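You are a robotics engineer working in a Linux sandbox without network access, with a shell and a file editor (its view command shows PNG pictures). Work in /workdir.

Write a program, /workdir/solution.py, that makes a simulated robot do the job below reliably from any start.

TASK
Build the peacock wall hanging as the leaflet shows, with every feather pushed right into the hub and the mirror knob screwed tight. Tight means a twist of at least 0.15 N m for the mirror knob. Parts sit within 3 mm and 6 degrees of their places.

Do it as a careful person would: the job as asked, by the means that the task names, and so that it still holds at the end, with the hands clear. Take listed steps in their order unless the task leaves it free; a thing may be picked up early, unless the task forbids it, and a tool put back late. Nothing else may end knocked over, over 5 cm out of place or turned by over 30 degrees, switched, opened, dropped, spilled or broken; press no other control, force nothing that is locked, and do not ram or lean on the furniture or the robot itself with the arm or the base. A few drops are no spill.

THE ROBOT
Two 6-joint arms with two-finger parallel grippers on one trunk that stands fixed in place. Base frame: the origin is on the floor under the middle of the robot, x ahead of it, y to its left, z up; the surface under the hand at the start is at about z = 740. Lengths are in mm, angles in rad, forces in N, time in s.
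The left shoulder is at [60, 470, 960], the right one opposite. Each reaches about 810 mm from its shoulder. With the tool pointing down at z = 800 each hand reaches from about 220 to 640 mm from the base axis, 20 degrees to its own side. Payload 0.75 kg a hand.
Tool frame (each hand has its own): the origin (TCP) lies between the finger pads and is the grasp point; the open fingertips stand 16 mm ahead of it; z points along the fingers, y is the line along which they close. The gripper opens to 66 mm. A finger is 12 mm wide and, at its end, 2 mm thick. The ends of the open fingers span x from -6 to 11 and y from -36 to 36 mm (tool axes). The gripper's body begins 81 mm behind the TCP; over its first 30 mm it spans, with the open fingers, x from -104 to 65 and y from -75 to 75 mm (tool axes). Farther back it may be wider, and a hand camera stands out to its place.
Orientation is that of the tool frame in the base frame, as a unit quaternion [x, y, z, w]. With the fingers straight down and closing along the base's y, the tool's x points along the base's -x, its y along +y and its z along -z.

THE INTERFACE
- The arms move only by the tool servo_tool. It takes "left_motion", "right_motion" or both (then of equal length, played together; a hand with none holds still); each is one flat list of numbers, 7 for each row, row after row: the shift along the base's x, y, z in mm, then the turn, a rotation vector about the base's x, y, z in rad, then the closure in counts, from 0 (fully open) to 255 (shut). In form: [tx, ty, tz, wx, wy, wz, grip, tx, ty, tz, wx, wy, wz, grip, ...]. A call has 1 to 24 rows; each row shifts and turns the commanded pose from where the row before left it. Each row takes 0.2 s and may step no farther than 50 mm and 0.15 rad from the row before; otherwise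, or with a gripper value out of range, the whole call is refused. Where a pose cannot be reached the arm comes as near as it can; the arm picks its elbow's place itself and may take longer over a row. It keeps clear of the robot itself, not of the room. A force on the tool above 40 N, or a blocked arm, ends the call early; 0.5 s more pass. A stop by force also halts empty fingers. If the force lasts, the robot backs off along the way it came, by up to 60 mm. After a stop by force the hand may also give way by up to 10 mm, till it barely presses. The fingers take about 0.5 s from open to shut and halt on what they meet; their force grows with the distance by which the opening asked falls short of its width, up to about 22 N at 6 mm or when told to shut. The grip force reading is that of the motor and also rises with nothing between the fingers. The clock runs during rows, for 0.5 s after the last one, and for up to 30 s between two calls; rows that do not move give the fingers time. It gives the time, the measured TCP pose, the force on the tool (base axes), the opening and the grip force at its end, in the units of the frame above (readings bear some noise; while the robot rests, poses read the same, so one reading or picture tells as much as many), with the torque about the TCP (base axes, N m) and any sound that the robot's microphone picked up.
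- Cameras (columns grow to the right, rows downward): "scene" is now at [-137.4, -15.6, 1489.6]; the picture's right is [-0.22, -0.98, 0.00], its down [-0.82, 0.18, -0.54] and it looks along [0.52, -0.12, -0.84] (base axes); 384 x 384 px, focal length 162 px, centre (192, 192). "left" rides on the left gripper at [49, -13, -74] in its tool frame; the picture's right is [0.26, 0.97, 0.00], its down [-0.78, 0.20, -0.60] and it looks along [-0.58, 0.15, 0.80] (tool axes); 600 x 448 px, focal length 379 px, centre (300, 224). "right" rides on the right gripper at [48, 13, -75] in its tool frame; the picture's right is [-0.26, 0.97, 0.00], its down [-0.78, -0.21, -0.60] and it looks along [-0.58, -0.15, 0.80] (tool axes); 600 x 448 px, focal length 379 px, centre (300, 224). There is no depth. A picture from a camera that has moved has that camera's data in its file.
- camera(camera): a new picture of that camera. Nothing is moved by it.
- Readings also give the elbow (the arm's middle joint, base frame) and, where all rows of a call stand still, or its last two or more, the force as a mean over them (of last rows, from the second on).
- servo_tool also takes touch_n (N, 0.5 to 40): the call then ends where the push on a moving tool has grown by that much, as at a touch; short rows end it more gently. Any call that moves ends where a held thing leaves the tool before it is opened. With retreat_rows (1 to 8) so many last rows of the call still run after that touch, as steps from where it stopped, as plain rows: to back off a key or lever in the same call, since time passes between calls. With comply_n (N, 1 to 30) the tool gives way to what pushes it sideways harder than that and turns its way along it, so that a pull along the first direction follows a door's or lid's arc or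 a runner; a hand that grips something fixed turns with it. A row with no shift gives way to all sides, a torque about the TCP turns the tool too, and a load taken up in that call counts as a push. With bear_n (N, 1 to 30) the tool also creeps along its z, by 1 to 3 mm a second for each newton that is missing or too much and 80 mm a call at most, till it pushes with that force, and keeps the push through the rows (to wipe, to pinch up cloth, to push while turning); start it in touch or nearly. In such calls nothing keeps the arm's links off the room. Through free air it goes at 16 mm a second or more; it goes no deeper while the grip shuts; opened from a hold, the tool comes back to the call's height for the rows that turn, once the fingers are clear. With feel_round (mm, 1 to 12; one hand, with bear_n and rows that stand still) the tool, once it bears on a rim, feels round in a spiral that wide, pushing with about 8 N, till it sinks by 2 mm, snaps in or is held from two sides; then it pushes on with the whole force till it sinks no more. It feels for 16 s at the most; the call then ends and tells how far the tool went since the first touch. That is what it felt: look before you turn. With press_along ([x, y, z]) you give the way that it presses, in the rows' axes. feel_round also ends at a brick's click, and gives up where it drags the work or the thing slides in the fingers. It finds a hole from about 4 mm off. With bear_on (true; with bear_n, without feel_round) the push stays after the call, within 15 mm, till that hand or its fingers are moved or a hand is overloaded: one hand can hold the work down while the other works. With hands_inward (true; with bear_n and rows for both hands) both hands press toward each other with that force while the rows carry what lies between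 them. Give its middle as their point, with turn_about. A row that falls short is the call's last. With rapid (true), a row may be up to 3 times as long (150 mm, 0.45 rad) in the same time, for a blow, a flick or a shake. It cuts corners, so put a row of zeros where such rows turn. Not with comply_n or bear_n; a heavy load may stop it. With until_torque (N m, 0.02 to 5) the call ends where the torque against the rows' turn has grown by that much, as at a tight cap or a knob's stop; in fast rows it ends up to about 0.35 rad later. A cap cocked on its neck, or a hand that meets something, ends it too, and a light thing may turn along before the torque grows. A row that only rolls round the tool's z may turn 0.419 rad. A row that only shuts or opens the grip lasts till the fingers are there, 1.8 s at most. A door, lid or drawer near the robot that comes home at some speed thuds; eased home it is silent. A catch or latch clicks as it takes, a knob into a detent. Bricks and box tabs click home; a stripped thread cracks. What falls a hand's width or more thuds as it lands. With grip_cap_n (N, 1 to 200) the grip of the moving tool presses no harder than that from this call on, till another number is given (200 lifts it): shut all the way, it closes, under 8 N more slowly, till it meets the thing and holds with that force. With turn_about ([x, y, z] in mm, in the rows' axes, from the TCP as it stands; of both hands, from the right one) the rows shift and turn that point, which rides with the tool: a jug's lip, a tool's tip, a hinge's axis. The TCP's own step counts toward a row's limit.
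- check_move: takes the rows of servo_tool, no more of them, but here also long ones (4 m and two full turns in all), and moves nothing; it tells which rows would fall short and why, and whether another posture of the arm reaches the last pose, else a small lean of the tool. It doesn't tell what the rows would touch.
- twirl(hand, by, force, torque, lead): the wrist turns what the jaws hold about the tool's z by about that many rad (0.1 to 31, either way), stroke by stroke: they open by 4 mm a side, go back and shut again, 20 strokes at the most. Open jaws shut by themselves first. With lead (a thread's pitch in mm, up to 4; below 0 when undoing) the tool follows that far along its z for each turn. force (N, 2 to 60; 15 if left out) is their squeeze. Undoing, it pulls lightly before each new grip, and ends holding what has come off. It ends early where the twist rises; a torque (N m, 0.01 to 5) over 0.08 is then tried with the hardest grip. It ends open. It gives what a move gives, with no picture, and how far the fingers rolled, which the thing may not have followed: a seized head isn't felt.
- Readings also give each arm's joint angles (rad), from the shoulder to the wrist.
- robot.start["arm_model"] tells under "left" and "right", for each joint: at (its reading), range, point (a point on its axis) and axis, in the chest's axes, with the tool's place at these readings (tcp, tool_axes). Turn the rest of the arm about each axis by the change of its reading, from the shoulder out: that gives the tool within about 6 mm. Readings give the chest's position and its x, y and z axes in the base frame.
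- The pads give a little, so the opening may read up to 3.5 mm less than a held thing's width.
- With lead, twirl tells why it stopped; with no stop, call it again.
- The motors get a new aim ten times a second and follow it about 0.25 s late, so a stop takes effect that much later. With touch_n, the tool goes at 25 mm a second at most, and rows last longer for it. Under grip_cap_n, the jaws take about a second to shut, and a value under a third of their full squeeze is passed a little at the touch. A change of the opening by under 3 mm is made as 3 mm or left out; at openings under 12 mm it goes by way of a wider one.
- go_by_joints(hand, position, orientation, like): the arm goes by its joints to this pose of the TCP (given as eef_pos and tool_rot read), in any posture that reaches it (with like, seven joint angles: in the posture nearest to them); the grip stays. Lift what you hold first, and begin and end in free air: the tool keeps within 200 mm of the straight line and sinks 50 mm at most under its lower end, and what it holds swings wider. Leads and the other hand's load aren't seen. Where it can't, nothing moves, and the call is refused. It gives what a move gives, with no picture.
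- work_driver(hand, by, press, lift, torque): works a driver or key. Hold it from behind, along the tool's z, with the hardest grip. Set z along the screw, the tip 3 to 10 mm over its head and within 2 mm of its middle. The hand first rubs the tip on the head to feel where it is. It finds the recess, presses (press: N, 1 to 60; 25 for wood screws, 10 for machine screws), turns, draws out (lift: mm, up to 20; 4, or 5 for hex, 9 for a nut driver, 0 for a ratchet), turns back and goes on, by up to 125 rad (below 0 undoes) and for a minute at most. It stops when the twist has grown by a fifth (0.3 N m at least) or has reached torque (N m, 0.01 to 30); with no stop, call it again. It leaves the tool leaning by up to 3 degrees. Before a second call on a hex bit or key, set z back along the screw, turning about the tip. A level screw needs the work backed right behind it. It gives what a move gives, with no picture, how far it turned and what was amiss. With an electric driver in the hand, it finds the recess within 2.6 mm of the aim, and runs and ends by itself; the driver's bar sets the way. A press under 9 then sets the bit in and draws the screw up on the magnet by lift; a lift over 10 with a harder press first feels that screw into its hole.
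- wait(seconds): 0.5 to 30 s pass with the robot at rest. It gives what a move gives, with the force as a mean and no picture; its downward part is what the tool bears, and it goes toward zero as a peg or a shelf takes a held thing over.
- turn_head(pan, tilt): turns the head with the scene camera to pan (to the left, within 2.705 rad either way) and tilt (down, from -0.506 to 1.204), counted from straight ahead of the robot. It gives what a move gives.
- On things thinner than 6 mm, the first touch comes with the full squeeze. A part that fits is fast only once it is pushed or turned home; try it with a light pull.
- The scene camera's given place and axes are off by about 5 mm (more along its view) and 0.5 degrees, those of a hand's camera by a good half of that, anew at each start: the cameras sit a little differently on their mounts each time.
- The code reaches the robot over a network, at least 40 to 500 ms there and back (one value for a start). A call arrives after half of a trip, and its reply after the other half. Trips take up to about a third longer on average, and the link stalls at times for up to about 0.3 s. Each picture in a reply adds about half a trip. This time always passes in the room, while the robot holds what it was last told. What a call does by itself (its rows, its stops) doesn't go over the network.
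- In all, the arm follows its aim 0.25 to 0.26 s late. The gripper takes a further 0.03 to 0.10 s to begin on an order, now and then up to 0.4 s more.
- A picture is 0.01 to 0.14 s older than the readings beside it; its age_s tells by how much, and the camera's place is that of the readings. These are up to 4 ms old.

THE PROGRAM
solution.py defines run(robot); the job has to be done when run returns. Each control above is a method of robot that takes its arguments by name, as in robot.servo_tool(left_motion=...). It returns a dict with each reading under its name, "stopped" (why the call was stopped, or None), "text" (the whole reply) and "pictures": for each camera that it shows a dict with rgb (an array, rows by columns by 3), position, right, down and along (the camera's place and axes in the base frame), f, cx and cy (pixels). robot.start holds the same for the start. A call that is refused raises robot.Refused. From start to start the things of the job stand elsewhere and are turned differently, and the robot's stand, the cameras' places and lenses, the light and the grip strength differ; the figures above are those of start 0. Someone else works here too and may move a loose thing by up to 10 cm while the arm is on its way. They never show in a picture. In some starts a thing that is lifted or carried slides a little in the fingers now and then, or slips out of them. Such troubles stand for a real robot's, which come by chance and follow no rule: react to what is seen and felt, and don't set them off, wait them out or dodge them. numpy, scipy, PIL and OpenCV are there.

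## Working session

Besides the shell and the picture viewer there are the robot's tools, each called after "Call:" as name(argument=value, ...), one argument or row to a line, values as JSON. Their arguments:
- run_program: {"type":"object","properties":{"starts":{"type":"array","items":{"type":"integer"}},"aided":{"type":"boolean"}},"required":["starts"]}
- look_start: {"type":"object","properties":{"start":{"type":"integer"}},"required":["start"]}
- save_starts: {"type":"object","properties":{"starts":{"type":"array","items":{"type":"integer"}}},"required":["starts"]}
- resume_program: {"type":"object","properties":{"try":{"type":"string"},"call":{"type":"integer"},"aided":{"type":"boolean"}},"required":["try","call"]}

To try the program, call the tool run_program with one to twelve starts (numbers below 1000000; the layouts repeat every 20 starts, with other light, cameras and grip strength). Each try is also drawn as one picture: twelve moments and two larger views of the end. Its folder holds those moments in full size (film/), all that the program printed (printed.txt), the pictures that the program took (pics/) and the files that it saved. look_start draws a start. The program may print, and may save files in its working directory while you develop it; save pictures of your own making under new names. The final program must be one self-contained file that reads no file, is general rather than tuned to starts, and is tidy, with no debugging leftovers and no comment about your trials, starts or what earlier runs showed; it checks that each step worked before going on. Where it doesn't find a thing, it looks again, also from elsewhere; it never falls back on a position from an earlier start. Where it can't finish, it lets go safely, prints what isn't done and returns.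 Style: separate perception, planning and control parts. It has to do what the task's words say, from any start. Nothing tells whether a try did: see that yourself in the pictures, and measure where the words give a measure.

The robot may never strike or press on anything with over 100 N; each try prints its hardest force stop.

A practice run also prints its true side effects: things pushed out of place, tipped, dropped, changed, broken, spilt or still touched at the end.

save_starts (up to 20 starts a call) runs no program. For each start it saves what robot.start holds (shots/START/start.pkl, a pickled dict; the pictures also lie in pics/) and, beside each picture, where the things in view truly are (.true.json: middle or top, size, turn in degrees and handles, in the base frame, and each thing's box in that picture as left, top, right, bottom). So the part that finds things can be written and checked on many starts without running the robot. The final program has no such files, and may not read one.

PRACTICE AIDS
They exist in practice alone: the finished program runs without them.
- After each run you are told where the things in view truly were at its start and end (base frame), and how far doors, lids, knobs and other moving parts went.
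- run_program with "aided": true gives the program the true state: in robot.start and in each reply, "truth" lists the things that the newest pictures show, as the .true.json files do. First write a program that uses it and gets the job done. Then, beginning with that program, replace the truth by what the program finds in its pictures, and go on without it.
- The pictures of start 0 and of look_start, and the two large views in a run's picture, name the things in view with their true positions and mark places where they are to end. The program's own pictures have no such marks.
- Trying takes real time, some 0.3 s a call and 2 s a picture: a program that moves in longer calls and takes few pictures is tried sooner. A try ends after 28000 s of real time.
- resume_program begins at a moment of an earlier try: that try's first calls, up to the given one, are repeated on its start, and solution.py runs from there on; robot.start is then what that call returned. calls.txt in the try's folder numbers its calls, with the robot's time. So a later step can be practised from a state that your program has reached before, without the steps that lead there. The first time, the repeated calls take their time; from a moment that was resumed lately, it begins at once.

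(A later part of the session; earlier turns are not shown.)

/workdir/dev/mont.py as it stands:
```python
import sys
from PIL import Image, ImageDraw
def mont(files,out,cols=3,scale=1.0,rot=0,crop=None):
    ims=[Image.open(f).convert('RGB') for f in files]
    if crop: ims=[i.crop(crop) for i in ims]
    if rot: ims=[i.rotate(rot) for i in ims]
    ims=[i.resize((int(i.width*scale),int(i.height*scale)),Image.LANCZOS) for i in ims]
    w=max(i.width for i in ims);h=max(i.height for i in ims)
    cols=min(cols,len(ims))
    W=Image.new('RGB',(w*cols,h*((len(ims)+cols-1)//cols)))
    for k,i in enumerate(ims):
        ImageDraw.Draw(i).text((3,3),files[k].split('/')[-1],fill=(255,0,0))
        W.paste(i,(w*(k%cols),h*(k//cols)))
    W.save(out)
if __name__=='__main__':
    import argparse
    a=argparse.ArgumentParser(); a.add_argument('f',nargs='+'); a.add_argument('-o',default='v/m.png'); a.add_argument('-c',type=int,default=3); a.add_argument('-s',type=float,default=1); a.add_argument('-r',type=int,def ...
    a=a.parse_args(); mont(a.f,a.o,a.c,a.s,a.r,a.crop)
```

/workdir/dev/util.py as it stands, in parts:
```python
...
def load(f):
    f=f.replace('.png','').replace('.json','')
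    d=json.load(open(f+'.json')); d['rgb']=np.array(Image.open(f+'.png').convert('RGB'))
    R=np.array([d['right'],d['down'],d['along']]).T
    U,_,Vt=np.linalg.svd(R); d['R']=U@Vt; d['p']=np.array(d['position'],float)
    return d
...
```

View /workdir/start0/pics/000_scene.png

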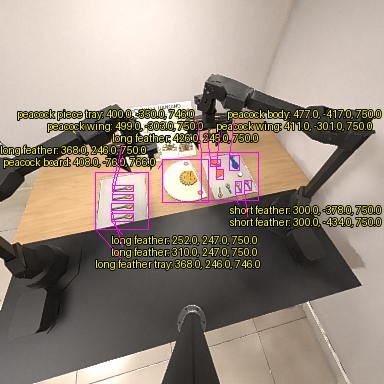

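```bash
cd /workdir && cat shots/0/pics/000_scene.true.json | head -150; cat runs/007_start0/printed.txt | tail -30; python3 -c "
import pickle
S=pickle.load(open('shots/0/start.pkl','rb'))
print(S.keys()); print(S['text']); print({k:v for k,v in S['pictures']['left'].items() if k!='rgb'}); print(S['arm_model'])"
```

```text
{"time_s": 0.0, "things": [{"name": "peacock board", "centre": [408.0, -76.0, 766.0], "size": [296.0, 206.0, 53.0], "yaw": 9.0, "tilt": 0, "foot_top_z": [740.0, 793.0], "box": [162, 159, 208, 202]}, {"name": "long feather", "centre": [252.0, 247.0, 750.0], "size": [106.0, 30.0, 10.0], "yaw": -91.0, "tilt": 0, "foot_top_z": [745.0, 755.0], "box": [111, 213, 133, 221]}, {"name": "short feather", "centre": [286.0, -267.0, 750.0], "size": [64.0, 24.0, 10.0], "yaw": 167.0, "tilt": 0, "foot_top_z": [745.0, 755.0]}, {"name": "long feather", "centre": [310.0, 247.0, 750.0], "size": [106.0, 30.0, 10.0], "yaw": -91.0, "tilt": 0, "foot_top_z": [745.0, 755.0], "box": [111, 203, 133, 210]}, {"name": "short feather", "centre": [300.0, -322.0, 750.0], "size": [64.0, 24.0, 10.0], "yaw": 0.0, "tilt": 0, "foot_top_z": [745.0, 755.0]}, {"name": "long feather", "centre": [368.0, 246.0, 750.0], "size": [106.0, 30.0, 10.0], "yaw": -91.0, "tilt": 0, "foot_top_z": [745.0, 755.0], "box": [112, 194, 133, 200]}, {"name": "short feather", "centre": [300.0, -378.0, 750.0], "size": [64.0, 24.0, 10.0], "yaw": 0.0, "tilt": 0, "foot_top_z": [745.0, 755.0], "box": [235, 181, 241, 192]}, {"name": "long feather", "centre": [426.0, 245.0, 750.0], "size": [106.0, 30.0, 10.0], "yaw": -91.0, "tilt": 0, "foot_top_z": [745.0, 755.0], "box": [112, 185, 133, 191]}, {"name": "short feather", "centre": [300.0, -434.0, 750.0], "size": [64.0, 24.0, 10.0], "yaw": 0.0, "tilt": 0, "foot_top_z": [745.0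, 755.0], "box": [244, 180, 251, 190]}, {"name": "long feather", "centre": [645.0, 282.0, 745.0], "size": [106.0, 30.0, 10.0], "yaw": -51.0, "tilt": 0, "foot_top_z": [740.0, 750.0]}, {"name": "peacock wing", "centre": [411.0, -301.0, 750.0], "size": [52.0, 56.0, 10.0], "yaw": -90.0, "tilt": 0, "foot_top_z": [745.0, 755.0], "box": [216, 169, 223, 179]}, {"name": "peacock wing", "centre": [499.0, -303.0, 750.0], "size": [52.0, 56.0, 10.0], "yaw": -90.0, "tilt": 0, "foot_top_z": [745.0, 755.0], "box": [210, 159, 220, 166]}, {"name": "peacock body", "centre": [477.0, -417.0, 750.0], "size": [42.0, 113.0, 10.0], "yaw": -90.0, "tilt": 0, "foot_top_z": [745.0, 755.0], "box": [229, 155, 239, 170]}, {"name": "mirror knob", "centre": [374.0, -416.0, 752.0], "size": [27.0, 27.0, 14.0], "yaw": -90.0, "tilt": 0, "foot_top_z": [745.0, 759.0]}, {"name": "long feather tray", "centre": [368.0, 246.0, 746.0], "size": [250.0, 310.0, 12.0], "yaw": -91.0, "tilt": 0, "foot_top_z": [740.0, 752.0], "box": [95, 172, 148, 229]}, {"name": "peacock piece tray", "centre": [400.0, -350.0, 746.0], "size": [250.0, 310.0, 12.0], "yaw": -90.0, "tilt": 0, "foot_top_z": [740.0, 752.0], "box": [201, 152, 258, 200]}]}left cmd [ 300.  300. 1000.] err [ 1.3 -1.1  2.9] [-0.23  0.23  0.11] F [4.3, -4.3, 1.1] w 66.0 q [0.613, -0.188, 0.0, 1.97, 0.005, 1.36, 0.613] t 2.2 []
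right cmd [ 330. -330.  900.] err [-2.5  0.9  6.4] [ 0.69 -0.23 -0.35] F [0.0, 0.8, 2.2] w 66.0 q [0.483, -0.04, 0.0, 2.159, 0.002, 1.03, 0.482] t 4.5 []
right cmd [ 296.1  -369.66  819.66] err [-5.1   0.46  4.64] [ 0.5  -0.33 -0.61] F [-4.6, -1.0, 0.4] w 66.0 q [0.358, 0.379, 0.0, 2.051, 0.07, 1.304, 0.066] t 6.1 []
right cmd [ 263.82 -378.25  808.32] err [-1.92 -1.45  3.68] [ 0.69  0.9  -0.31] F [4.0, 1.0, -2.9] w 66.0 q [0.405, -0.01, 0.0, 2.562, 0.03, 0.602, 0.126] t 8.0 []
right cmd [ 296.75 -409.2   811.58] err [-6.45 -0.2   4.42] [ 0.59  1.79 -0.61] F [-4.2, -0.3, 1.8] w 66.0 q [0.325, 0.035, 0.0, 2.48, -0.129, 0.674, -1.325] t 11.0 []
right cmd [ 298.81 -346.65  811.58] err [-1.81 -1.85  2.82] [-0.81  0.06  0.05] F [5.4, 1.5, -3.1] w 66.0 q [0.407, 0.087, 0.0, 2.412, 0.148, 0.646, 1.527] t 16.1 []
right cmd [ 407.1  -292.66  819.66] err [-4.1  -2.44  1.24] [ 0.39  0.35 -1.45] F [-6.6, -3.4, 0.9] w 66.0 q [0.414, 0.721, 0.0, 1.417, 0.11, 1.6, 0.147] t 19.2 []
right cmd [ 374.82 -301.25  808.32] err [-3.72 -2.65 -1.62] [ 0.65  1.24 -0.19] F [5.5, 2.0, -3.5] w 66.0 q [0.48, 0.321, 0.0, 2.072, 0.028, 0.763, 0.202] t 21.1 []
right cmd [ 407.75 -332.2   811.58] err [-6.85 -0.3   1.32] [ 0.18  1.83 -0.61] F [-5.4, -1.3, 1.0] w 66.0 q [0.428, 0.36, 0.0, 1.977, -0.106, 0.86, -1.253] t 24.2 []
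right cmd [ 409.81 -269.65  811.58] err [-3.31 -2.05 -3.88] [-1.09  0.27 -0.18] F [6.4, 2.3, -3.0] w 66.0 q [0.476, 0.422, 0.0, 1.89, 0.117, 0.831, 1.641] t 29.2 []
right cmd [ 495.1  -294.66  819.66] err [-3.5  -2.44 -2.26] [ 0.22  0.22 -1.27] F [-10.0, -4.6, 1.5] w 66.0 q [0.353, 1.035, 0.0, 0.805, 0.072, 1.902, 0.113] t 32.2 []
right cmd [ 462.82 -303.25  808.32] err [-5.62 -2.95 -6.92] [ 0.26  1.54 -0.19] F [6.5, 1.7, -4.2] w 66.0 q [0.384, 0.524, 0.0, 1.728, 0.017, 0.913, 0.117] t 34.2 []
right cmd [ 495.75 -334.2   811.58] err [-6.55  1.4  -1.48] [ 0.33  2.01 -0.62] F [-5.7, -1.8, 1.1] w 66.0 q [0.346, 0.574, 0.0, 1.6, -0.094, 1.019, -1.354] t 37.3 []
right cmd [ 497.81 -271.65  811.58] err [ -4.91  -3.65 -10.88] [-1.2   0.9   0.01] F [8.3, 3.0, -2.3] w 66.0 q [0.386, 0.642, 0.0, 1.51, 0.103, 1.011, 1.571] t 42.4 []
right cmd [ 471.48 -405.21  844.35] err [-3.98  2.91 -1.35] [ 0.74  0.32 -0.7 ] F [-7.6, -0.3, 0.8] w 66.0 q [0.178, 0.777, 0.0, 1.22, -0.028, 1.745, -0.07] t 45.4 []
right cmd [ 425.84 -417.35  828.32] err [-3.74  1.25 -3.92] [0.6  1.58 0.05] F [5.6, 1.7, -2.1] w 66.0 q [0.14, 0.318, 0.0, 1.995, 0.019, 0.859, -0.134] t 47.3 []
right cmd [ 472.41 -461.12  832.92] err [-6.61  4.02 -0.72] [ 0.64  2.21 -0.47] F [-5.3, 0.0, 0.8] w 66.0 q [0.073, 0.401, 0.0, 1.82, -0.106, 0.948, -1.618] t 50.4 []
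right cmd [ 475.32 -372.68  832.92] err [-5.52 -1.92 -7.02] [-0.82  0.62  0.24] F [6.4, 0.7, -2.9] w 66.0 q [0.187, 0.456, 0.0, 1.754, 0.106, 0.965, 1.361] t 55.5 []
right cmd [ 343.81 -416.21  800.32] err [-4.81  1.71 -0.12] [ 0.82  0.8  -0.53] F [5.3, 0.5, -3.0] w 66.0 q [0.185, 0.182, 0.0, 2.34, 0.028, 0.63, -0.089] t 58.5 []
right cmd [ 329.67 -419.97  783.59] err [-1.77  2.47  4.71] [-0.7   6.04  0.71] F [4.3, 2.0, -2.2] w 66.0 q [0.154, 0.099, 0.0, 2.641, 0.738, 0.082, -0.843] t 60.3 []
right cmd [ 330. -400.  900.] err [  -5.4  -18.5 -110.6] [  3.58 -18.69  14.08] F [1.3, -0.1, -3.0] w 66.0 q [0.154, 0.089, 0.0, 2.642, 0.553, 0.098, -0.637] t 61.4 []
left cmd [356.56 250.4  839.42] err [-3.66  5.6   4.48] [0.15 1.89 1.4 ] F [-4.3, 5.3, 1.4] w 66.0 q [0.86, 0.494, 0.0, 1.749, -0.438, 1.354, -0.688] t 64.7 []
left cmd [364.93 294.07 824.32] err [-1.13  2.53  0.08] [ 0.55  2.39 -0.28] F [5.8, -2.3, -2.3] w 66.0 q [0.513, 0.284, 0.0, 2.049, 0.016, 0.85, -1.265] t 66.6 []
left cmd [319.83 246.33 824.32] err [-0.53  3.27  0.58] [-0.51  0.53 -0.28] F [5.2, -3.4, -2.3] w 66.0 q [0.698, 0.241, 0.0, 2.117, 0.017, 0.787, 0.419] t 69.6 []
left cmd [364.26 197.98 824.32] err [-3.96  5.92  1.68] [ 0.77 -0.29 -0.17] F [-4.9, 4.4, 1.7] w 66.0 q [0.731, 0.391, 0.0, 1.861, -0.017, 0.895, 1.979] t 72.7 []
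left cmd [ 300.  300. 1000.] err [-2.5  1.3 -1.1] [-0.11  0.92  0.11] F [-0.9, 0.2, -3.8] w 66.0 q [0.609, -0.192, 0.0, 1.99, 0.01, 1.356, 0.607] t 76.0 []
left cmd [ 300.  300. 1000.] err [-2.2  1.4  0. ] [-0.23  0.57  0.  ] F [-0.5, -0.1, -3.1] w 33.0 q [0.609, -0.195, 0.0, 1.988, 0.01, 1.356, 0.606] t 77.7 []
left cmd [ 300.  300. 1000.] err [-2.1  1.5  0.4] [-0.23  0.57  0.  ] F [-2.3, 0.7, -3.6] w 9.9 q [0.609, -0.195, 0.0, 1.986, 0.01, 1.358, 0.606] t 79.5 []
left cmd [ 300.  300. 1000.] err [-2.1  1.8  0.8] [-0.23  0.57  0.  ] F [-1.1, 0.8, -1.2] w 0.0 q [0.609, -0.195, 0.0, 1.986, 0.009, 1.36, 0.606] t 81.4 []
dict_keys(['stopped', 'text', 'time', 'left_eef_pos', 'left_tool_rot', 'left_ft_force', 'left_wrist_torque', 'left_gripper_width', 'left_gripper_force', 'left_joint angles', 'left_elbow', 'right_eef_pos', 'right_tool_rot', 'right_ft_force', 'right_wrist_torque', 'right_gripper_width', 'right_gripper_force', 'right_joint angles', 'right_elbow', 'chest position', 'chest axes', 'head pan, tilt', 'pictures', 'arm_model'])
time: 0.0
left_eef_pos: [276.2, 86.1, 1052.3]
left_tool_rot: [0.002, 1.0, 0.01, -0.006]
left_ft_force: [0.1, -0.6, -0.6]
left_wrist_torque: [0.02, 0.0, 0.01]
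left_gripper_width: 66.0
left_gripper_force: 0.0
left_joint angles: [1.058, 0.302, 0.0, 1.192, 0.002, 1.672, 1.052]
left_elbow: [131.8, 342.9, 1228.9]
right_eef_pos: [306.4, -176.5, 1079.7]
right_tool_rot: [-0.003, 1.0, -0.007, -0.005]
right_ft_force: [-0.7, -0.1, -0.4]
right_wrist_torque: [0.01, 0.03, 0.0]
right_gripper_width: 66.0
right_gripper_force: 0.0
right_joint angles: [0.873, 0.096, 0.0, 1.388, 0.0, 1.677, 0.867]
right_elbow: [116.1, -402.9, 1253.1]
chest position: [-0.1, -0.0, 959.7]
chest axes: [[1.0, 0.0, 0.0], [0.0, 1.0, 0.0], [0.0, 0.0, 1.0]]
head pan, tilt: [-0.22, 1.004]
{'position': array([ 228.3,   71.3, 1127.2]), 'right': array([-0.2506,  0.9679,  0.0215]), 'down': array([0.7838, 0.1897, 0.5913]), 'along': array([ 0.5682,  0.1651, -0.8062]), 'f': 378.6, 'cx': 300.0, 'cy': 224.0, 'age_s': 0.049}
{'left': {'at': [1.05767, 0.30177, 0.0, 1.19136, 0.00122, 1.67133, 1.05296], 'range': [[-3.05433, 3.05433], [-1.81514, 1.22173], [0.0, 0.0], [0.03491, 3.10669], [-3.05433, 3.05433], [-1.8326, 2.19911], [-3.05433, 3.05433]], 'point': [[60.0, 470.0, -48.1], [60.0, 470.0, 0.0], [60.0, 470.0, 0.0], [131.7, 342.8, 268.7], [229.6, 169.1, 284.2], [278.5, 82.2, 292.0], [277.3, 84.3, 187.3]], 'axis': [[0.0, 0.0, -1.0], [0.8712, 0.491, 0.0], [0.0, 0.0, 0.0], [0.8712, 0.491, 0.0], [-0.4895, 0.8686, -0.0775], [0.8712, 0.4909, -0.0011], [0.0123, -0.0195, 0.9997]], 'slides': [False, False, False, False, False, False, False], 'tcp': [276.2, 86.1, 92.3], 'tool_axes': [[-0.9999, 0.0039, 0.0116], [0.0041, 0.9998, 0.0194], [-0.0115, 0.0195, -0.9997]]}, 'right': {'at': [0.87284, 0.09564, 0.0, 1.38684, -0.0007, 1.67744, 0.86743], 'range': [[-3.05433, 3.05433], [-1.81514, 1.22173], [0.0, 0.0], [0.03491, 3.10669], [-3.05433, 3.05433], [-1.8326, 2.19911], [-3.05433, 3.05433]], 'point':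 [[60.0, -470.0, -48.0], [60.0, -470.0, 0.0], [60.0, -470.0, 0.0], [116.5, -402.6, 292.9], [244.5, -250.0, 310.6], [308.5, -173.7, 319.4], [307.4, -175.2, 214.7]], 'axis': [[0.0, 0.0, 1.0], [-0.7662, 0.6427, 0.0], [0.0, 0.0, 0.0], [-0.7662, 0.6427, 0.0], [0.6401, 0.7632, 0.0883], [-0.7661, 0.6427, -0.0007], [-0.0112, -0.0145, -0.9998]], 'slides': [False, False, False, False, False, False, False], 'tcp': [306.4, -176.6, 119.7], 'tool_axes': [[-0.9999, -0.0045, 0.0104], [-0.0046, 0.9999, -0.0144], [-0.0104, -0.0145, -0.9998]]}}
```

```bash
cd /workdir && ls runs/004_start0/pics | grep png | tr '\n' ' ' && python3 dev/mont.py runs/004_start0/pics/023_right.png runs/004_start0/pics/030_right.png runs/004_start0/pics/046_left.png runs/007_start0/pics/009_right.png runs/007_start0/pics/020_right.png runs/007_start0/pics/046_right.png -c 3 -s 1 -o v/m.png; ls runs/007_start0/pics | grep png | tr '\n' ' '
```

```text
000_left.png 000_right.png 000_scene.png 003_right.png 006_right.png 008_right.png 010_right.png 012_right.png 015_right.png 017_right.png 021_right.png 023_right.png 025_right.png 028_right.png 030_right.png 034_right.png 036_right.png 042_left.png 044_left.png 046_left.png 049_left.png 052_left.png 055_left.png 057_left.png 000_left.png 000_right.png 000_scene.png 005_right.png 007_right.png 009_right.png 012_right.png 015_right.png 017_right.png 020_right.png 023_right.png 025_right.png 027_right.png 030_right.png 033_right.png 035_right.png 037_right.png 040_right.png 043_right.png 045_right.png 047_right.png 051_left.png 054_left.png 056_left.png 059_left.png 062_left.png 065_left.png 067_left.png Traceback (most recent call last):
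  File "/workdir/dev/mont.py", line 18, in <module>
    a=a.parse_args(); mont(a.f,a.o,a.c,a.s,a.r,a.crop)
                      ~~~~^^^^^^^^^^^^^^^^^^^^^^^^^^^^
  File "/workdir/dev/mont.py", line 4, in mont
    ims=[Image.open(f).convert('RGB') for f in files]
         ~~~~~~~~~~^^^
    fp = builtins.open(filename, "rb")
FileNotFoundError: [Errno 2] No such file or directory: 'runs/007_start0/pics/046_right.png'
```

```bash
cd /workdir && python3 dev/mont.py runs/004_start0/pics/023_right.png runs/004_start0/pics/030_right.png runs/004_start0/pics/046_left.png runs/007_start0/pics/009_right.png runs/007_start0/pics/020_right.png runs/007_start0/pics/045_right.png -c 3 -s 1 -o v/m.png && echo ok
```

```text
ok
```

View /workdir/v/m.png

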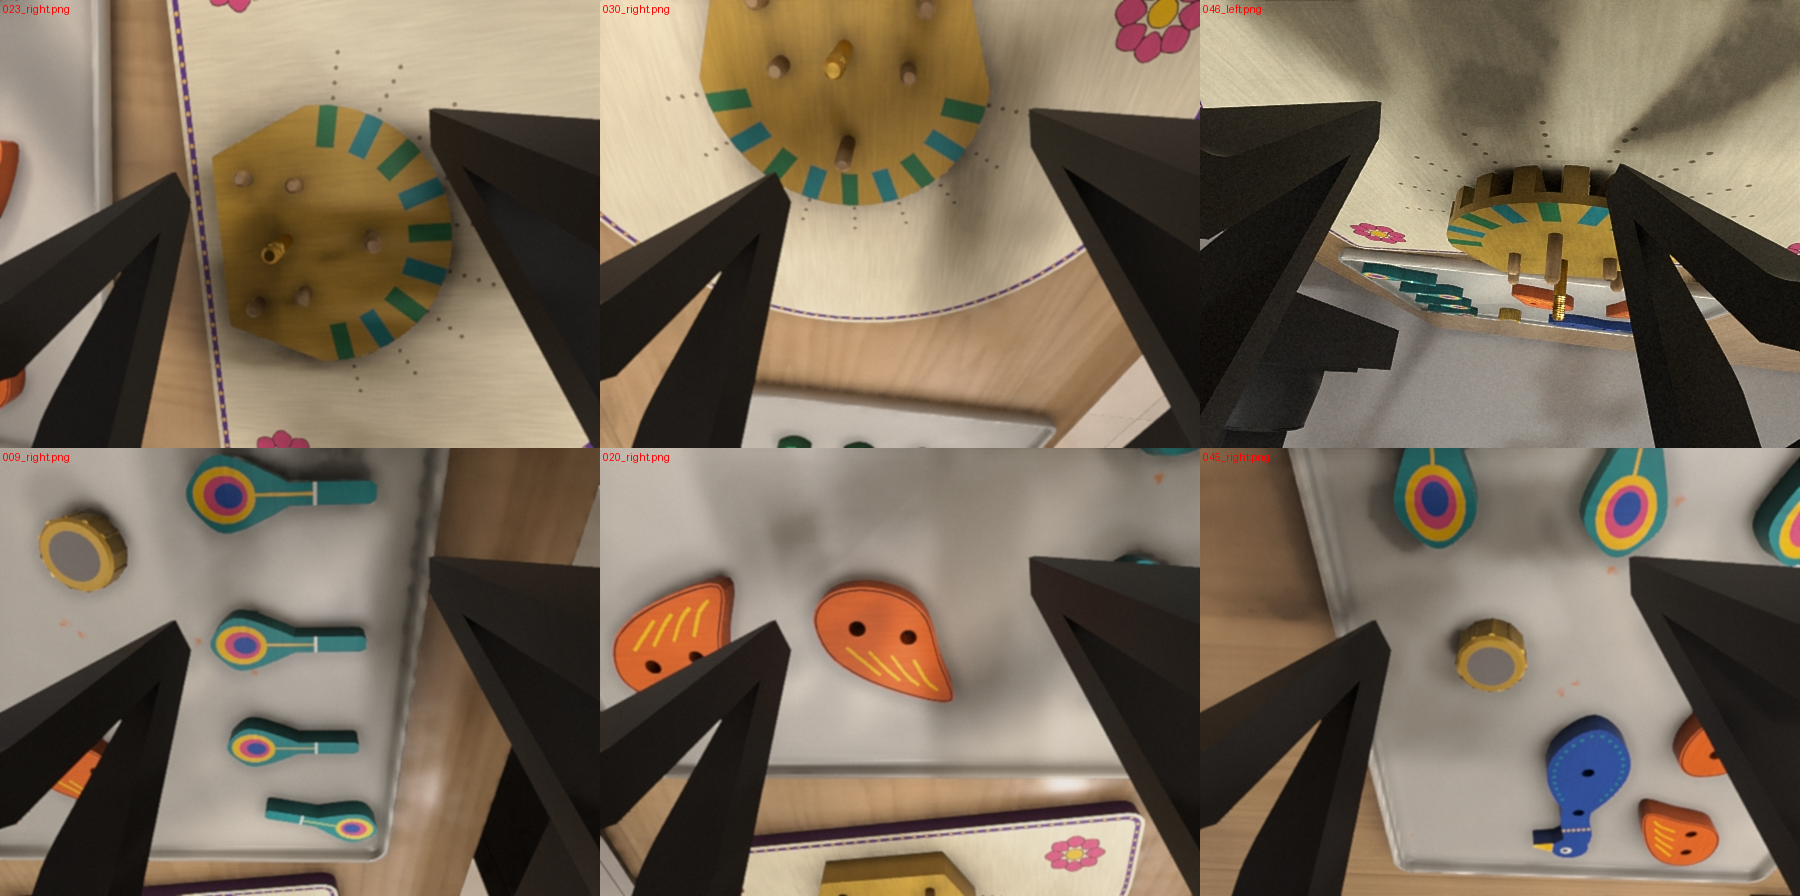

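```bash
mkdir -p /workdir/src /workdir/exp && cd /workdir && cat > src/10_geometry.py <<'EOF'
"""Builds the peacock wall hanging: nine feathers, two wings, the body and the mirror knob.

Parts of this file: geometry, models of the things, perception, planning, control, the job.
Lengths are in mm, angles in rad, forces in N. A pose is a 4 x 4 matrix.
"""
import cv2
import numpy as np
from scipy.spatial.transform import Rotation

# ======================================================================================
# Geometry
# ======================================================================================

UP = np.array([0.0, 0.0, 1.0])
DEG = np.pi / 180


def rot(vector):
    return cv2.Rodrigues(np.asarray(vector, float))[0]


def rot_y(angle):
    c, s = np.cos(angle), np.sin(angle)
    return np.array([[c, 0, s], [0, 1, 0], [-s, 0, c]])


def rot_z(angle):
    c, s = np.cos(angle), np.sin(angle)
    return np.array([[c, -s, 0], [s, c, 0], [0, 0, 1]])


def rotvec(matrix):
    return Rotation.from_matrix(matrix[:3, :3]).as_rotvec()


def pose(position=(0, 0, 0), rotation=np.eye(3)):
    result = np.eye(4)
    result[:3, :3] = rotation
    result[:3, 3] = position
    return result


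def flat(x, y, z=0.0, yaw=0.0):
    return pose((x, y, z), rot_z(yaw))


def inverse(frame):
    return pose(-frame[:3, 3] @ frame[:3, :3], frame[:3, :3].T)


def apply(frame, points):
    return np.asarray(points, float) @ frame[:3, :3].T + frame[:3, 3]


def shifted(frame, by):
    return pose(frame[:3, 3] + by, frame[:3, :3])


def raised(frame, by):
    return shifted(frame, UP * by)


def step_between(a, b):
    """The shift and the turn, in the outer frame's axes, that take pose a to pose b."""
    return np.r_[b[:3, 3] - a[:3, 3], rotvec(b[:3, :3] @ a[:3, :3].T)]


def stepped(frame, step):
    return pose(frame[:3, 3] + step[:3], rot(step[3:]) @ frame[:3, :3])


def yaw_of(frame):
    return np.arctan2(frame[1, 0] - frame[0, 1], frame[0, 0] + frame[1, 1])


def wrap(angle):
    return (angle + np.pi) % (2 * np.pi) - np.pi


def heading(angle):
    return np.array([np.cos(angle), np.sin(angle), 0.0])


def norm(vector):
    return float(np.linalg.norm(vector))


def nearest_rotation(matrix):
    u, _, vt = np.linalg.svd(matrix)
    return u @ vt


def joints_of(seven):
    """The six real joints out of the seven that the readings list."""
    return np.asarray(seven, float)[[0, 1, 3, 4, 5, 6]]


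class Linkage:
    """Kinematics of one arm: waist, shoulder, elbow and a spherical wrist."""

    def __init__(self, start, side):
        model = start["arm_model"][side]
        points, at = joints_of(model["point"]), joints_of(model["at"])
        self.sense = np.sign(model["axis"][0][2])
        self.limits = joints_of(model["range"])
        self.shoulder = np.asarray(start["chest position"]) + points[1]
        self.upper = (points[2] - points[1]) @ rot_z(self.sense * at[0]) @ rot_y(at[1]) * [1, 0, 1]
        self.forearm = norm(points[4] - points[2])
        self.hand = norm(model["tcp"] - points[4])

    def chain(self, q):
        """The tool's pose, and the places and axes of the joints."""
        waist = rot_z(self.sense * q[0])
        elbow = self.shoulder + waist @ rot_y(q[1]) @ self.upper
        forearm = waist @ rot_y(q[1] + q[2])
        wrist = elbow + forearm[:, 2] * self.forearm
        rolled = forearm @ rot_z(self.sense * q[3])
        tool = rolled @ rot_y(q[4]) @ rot_z(self.sense * q[5])
        places = np.array([self.shoulder, self.shoulder, elbow, wrist, wrist, wrist])
        axes = np.array([UP * self.sense, waist[:, 1], waist[:, 1], forearm[:, 2] * self.sense,
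                         rolled[:, 1], tool[:, 2] * self.sense])
        return pose(wrist + tool[:, 2] * self.hand, tool), places, axes

    def forward(self, q):
        return self.chain(q)[0]

    def jacobian(self, q):
        tool, places, axes = self.chain(q)
        return np.vstack([np.cross(axes, tool[:3, 3] - places).T, axes.T])

    def solve(self, tool):
        """The elbow-up joint angles for a tool pose, or None if it is too far."""
        x, y, z = tool[:3, 3] - tool[:3, 2] * self.hand - self.shoulder
        a, b, crank = norm(self.upper), self.forearm, np.arctan2(self.upper[0], self.upper[2])
        cosine = (x * x + y * y + z * z - a * a - b * b) / (2 * a * b)
        if abs(cosine) > 1:
            return None
        bend, bearing = np.arccos(cosine), np.arctan2(y, x)
        lift = np.arctan2(np.hypot(x, y), z) - np.arctan2(b * np.sin(bend), a + b * cosine)
        m = (rot_z(bearing) @ rot_y(lift + bend)).T @ tool[:3, :3]
        return np.array([self.sense * bearing, lift - crank, bend + crank,
                         self.sense * np.arctan2(m[1, 2], m[0, 2]), np.arccos(np.clip(m[2, 2], -1, 1)),
                         self.sense * np.arctan2(m[2, 1], -m[2, 0])])


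EOF
cat > dev/t_kin.py <<'EOF'
import pickle,sys
exec(open('src/10_geometry.py').read())
np.set_printoptions(precision=2, suppress=True, linewidth=170)
for s in range(0,20,3):
    S=pickle.load(open(f'shots/{s}/start.pkl','rb'))
    for h in('left','right'):
        L=Linkage(S,h); m=S['arm_model'][h]; q=joints_of(m['at'])
        T=pose(np.array(m['tcp'])+S['chest position'],nearest_rotation(np.array(m['tool_axes']).T))
        print(s,h,L.shoulder,L.upper,round(L.forearm,2),round(L.hand,2),(L.solve(T)-q)*1e3,T[:3,3]-S[h+'_eef_pos'],(q-joints_of(S[h+'_joint angles']))*1e3,S['chest axes'][0])
L=pickle.load(open('runs/006_start0/log.pkl','rb')); print(type(L),len(L)); print(L[3])
EOF
python3 dev/t_kin.py; cat dev/e3.py
```

```text
0 left [ 59.9 470.  959.7] [ 59.56   0.   299.96] 300.01 199.75 [ 0.02 -0.04 -0.02 -0.75 -0.19  0.77] [-0.1  0.  -0.3] [-0.33 -0.23 -0.64 -0.78 -0.67  0.96] [1.0, 0.0, 0.0]
0 right [  59.9 -470.   959.7] [ 59.58   0.   299.96] 299.94 199.73 [ 0.12 -0.09 -0.04 -0.66 -0.45  0.84] [-0.1 -0.1 -0.3] [-0.16 -0.36 -1.16 -0.7   0.44  0.43] [1.0, 0.0, 0.0]
3 left [ 60.  470.1 960. ] [ 59.54  -0.   300.  ] 299.94 199.75 [ 0.08 -0.16  0.17 -0.55 -0.51  0.87] [ 0.1 -0.   0. ] [ 0.49  0.94  0.57 -0.78 -0.88 -0.87] [1.0, 0.0, 0.0]
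3 right [  60.  -469.9  960. ] [ 59.54  -0.   299.96] 300.01 199.74 [ 0.1  -0.35  0.14 -0.65 -0.46  0.85] [-0.1  0.3  0. ] [-0.18  0.15  0.3   0.17  0.57  0.24] [1.0, 0.0, 0.0]
6 left [ 59.8 470.  960.1] [ 59.5    0.   299.96] 300.02 199.74 [ 0.16 -0.19 -0.06 -0.41 -0.34  0.98] [-0.1 -0.2  0.2] [ 0.52 -0.09  0.2   0.35  0.73  0.2 ] [1.0, 0.0004, 0.0]
6 right [  59.8 -470.   960.1] [ 59.51  -0.   299.95] 300.09 199.75 [ 0.12 -0.19  0.16 -0.71 -0.53  1.05] [-0.4 -0.1  0.2] [ 0.5  -0.84 -0.23 -0.6  -0.3  -0.31] [1.0, 0.0004, 0.0]
9 left [ 59.9 470.  960. ] [ 59.53   0.   300.03] 300.02 199.74 [ 0.24 -0.31  0.61 -0.63 -0.73  0.91] [-0.1  0.   0. ] [-0.02  0.76 -0.51  0.7   0.29 -0.34] [1.0, 0.0, 0.0]
9 right [  59.9 -470.   960. ] [ 59.51  -0.   300.02] 300.0 199.74 [ 0.14 -0.01 -0.07 -0.73 -0.36  0.8 ] [ 0.  -0.2  0. ] [ 0.59 -1.01  0.05 -0.78 -0.03  0.78] [1.0, 0.0, 0.0]
12 left [ 59.8 470.  959.8] [ 59.56   0.   299.99] 300.02 199.75 [ 0.22 -0.34  0.41 -0.65 -0.5   0.95] [-0.2  0.1 -0.2] [ 0.98  0.4   0.51  0.   -0.1  -0.74] [1.0, 0.0004, 0.0]
12 right [  59.8 -470.   959.8] [ 59.54   0.   300.02] 300.01 199.74 [ 0.16 -0.08  0.12 -0.52 -0.61  0.95] [-0.3  0.  -0.1] [-0.47 -1.2   0.64  0.7  -0.78  0.39] [1.0, 0.0004, 0.0]
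15 left [ 59.8 469.9 960. ] [ 59.49  -0.   300.02] 300.04 199.75 [ 0.08 -0.24  0.49 -0.63 -0.69  0.88] [-0.3  0.   0. ] [ 0.74  1.1  -1.13  0.7   0.49  0.55] [1.0, 0.0, 0.0]
15 right [  59.8 -470.1  960. ] [ 59.5   -0.   299.99] 300.0 199.74 [ 0.14  0.07 -0.22 -0.58 -0.28  1.08] [-0.3  0.   0. ] [ 0.53  0.49 -0.54 -0.87 -0.41 -0.74] [1.0, 0.0, 0.0]
18 left [ 59.9 469.9 959.8] [ 59.57  -0.   299.97] 299.99 199.75 [ 0.25 -0.14 -0.08 -0.65 -0.36  1.06] [-0.1 -0.2 -0.1] [-0.62 -0.84  0.49 -0.95 -0.07  1.11] [1.0, 0.0, 0.0]
18 right [  59.9 -470.1  959.8] [ 59.53  -0.   300.02] 300.04 199.75 [ 0.19 -0.2   0.2  -0.69 -0.52  1.  ] [-0.1 -0.2 -0.2] [ 0.44  0.8  -0.24  0.7   0.42  0.08] [1.0, 0.0, 0.0]
<class 'tuple'> 2
def run(robot):
    log=[]
    R=Arm(robot,'right'); L=Arm(robot,'left')
    L.go([300,300,1000],DOWN)
    def rows(rs,tag,**kw):
        r=robot.servo_tool(right_motion=[float(v) for x in rs for v in x],**kw)
        for x in rs:
            R.p=R.p+np.array(x[:3]); R.R=Rot.from_rotvec(x[3:6]).as_matrix()@R.R
        R.last=r
        log.append(dict(tag=tag,rows=rs,p=R.p.copy(),R=R.R.copy(),r={k:v for k,v in r.items() if k not in('pictures','truth')}))
        return r
    R.go([380,-120,840],Rz(0.3)@DOWN)
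    rows([[0]*7],'start')
    for i in range(3): rows([[0]*7]*10,'wait')
    for ax in range(3):
        for sg,n in((1,8),(-1,16),(1,8)):
            for i in range(n):
                d=[0.]*7; d[ax]=2*sg; rows([d],'ax%d'%ax)
    for ax in range(3,6):
        for sg,n in((1,4),(-1,8),(1,4)):
            for i in range(n):
                d=[0.]*7; d[ax]=0.015*sg; rows([d],'ax%d'%ax)
    pickle.dump((robot.start['arm_model'],log),open('log.pkl','wb'))
    r=rows([[30,30,0,0,0,0,0]]*6,'far'); print(r['text'])
    r=rows([[-30,-30,0,0,0,0,0]]*6,'back'); print(r['text'])
    print(robot.check_move(right_motion=[300,300,0,0,0,0,0])['text'])
    pickle.dump((robot.start['arm_model'],log),open('log.pkl','wb'))Traceback (most recent call last):
  File "/workdir/dev/t_kin.py", line 10, in <module>
    L=pickle.load(open('runs/006_start0/log.pkl','rb')); print(type(L),len(L)); print(L[3])
                                                                                      ~^^^
IndexError: tuple index out of range
```

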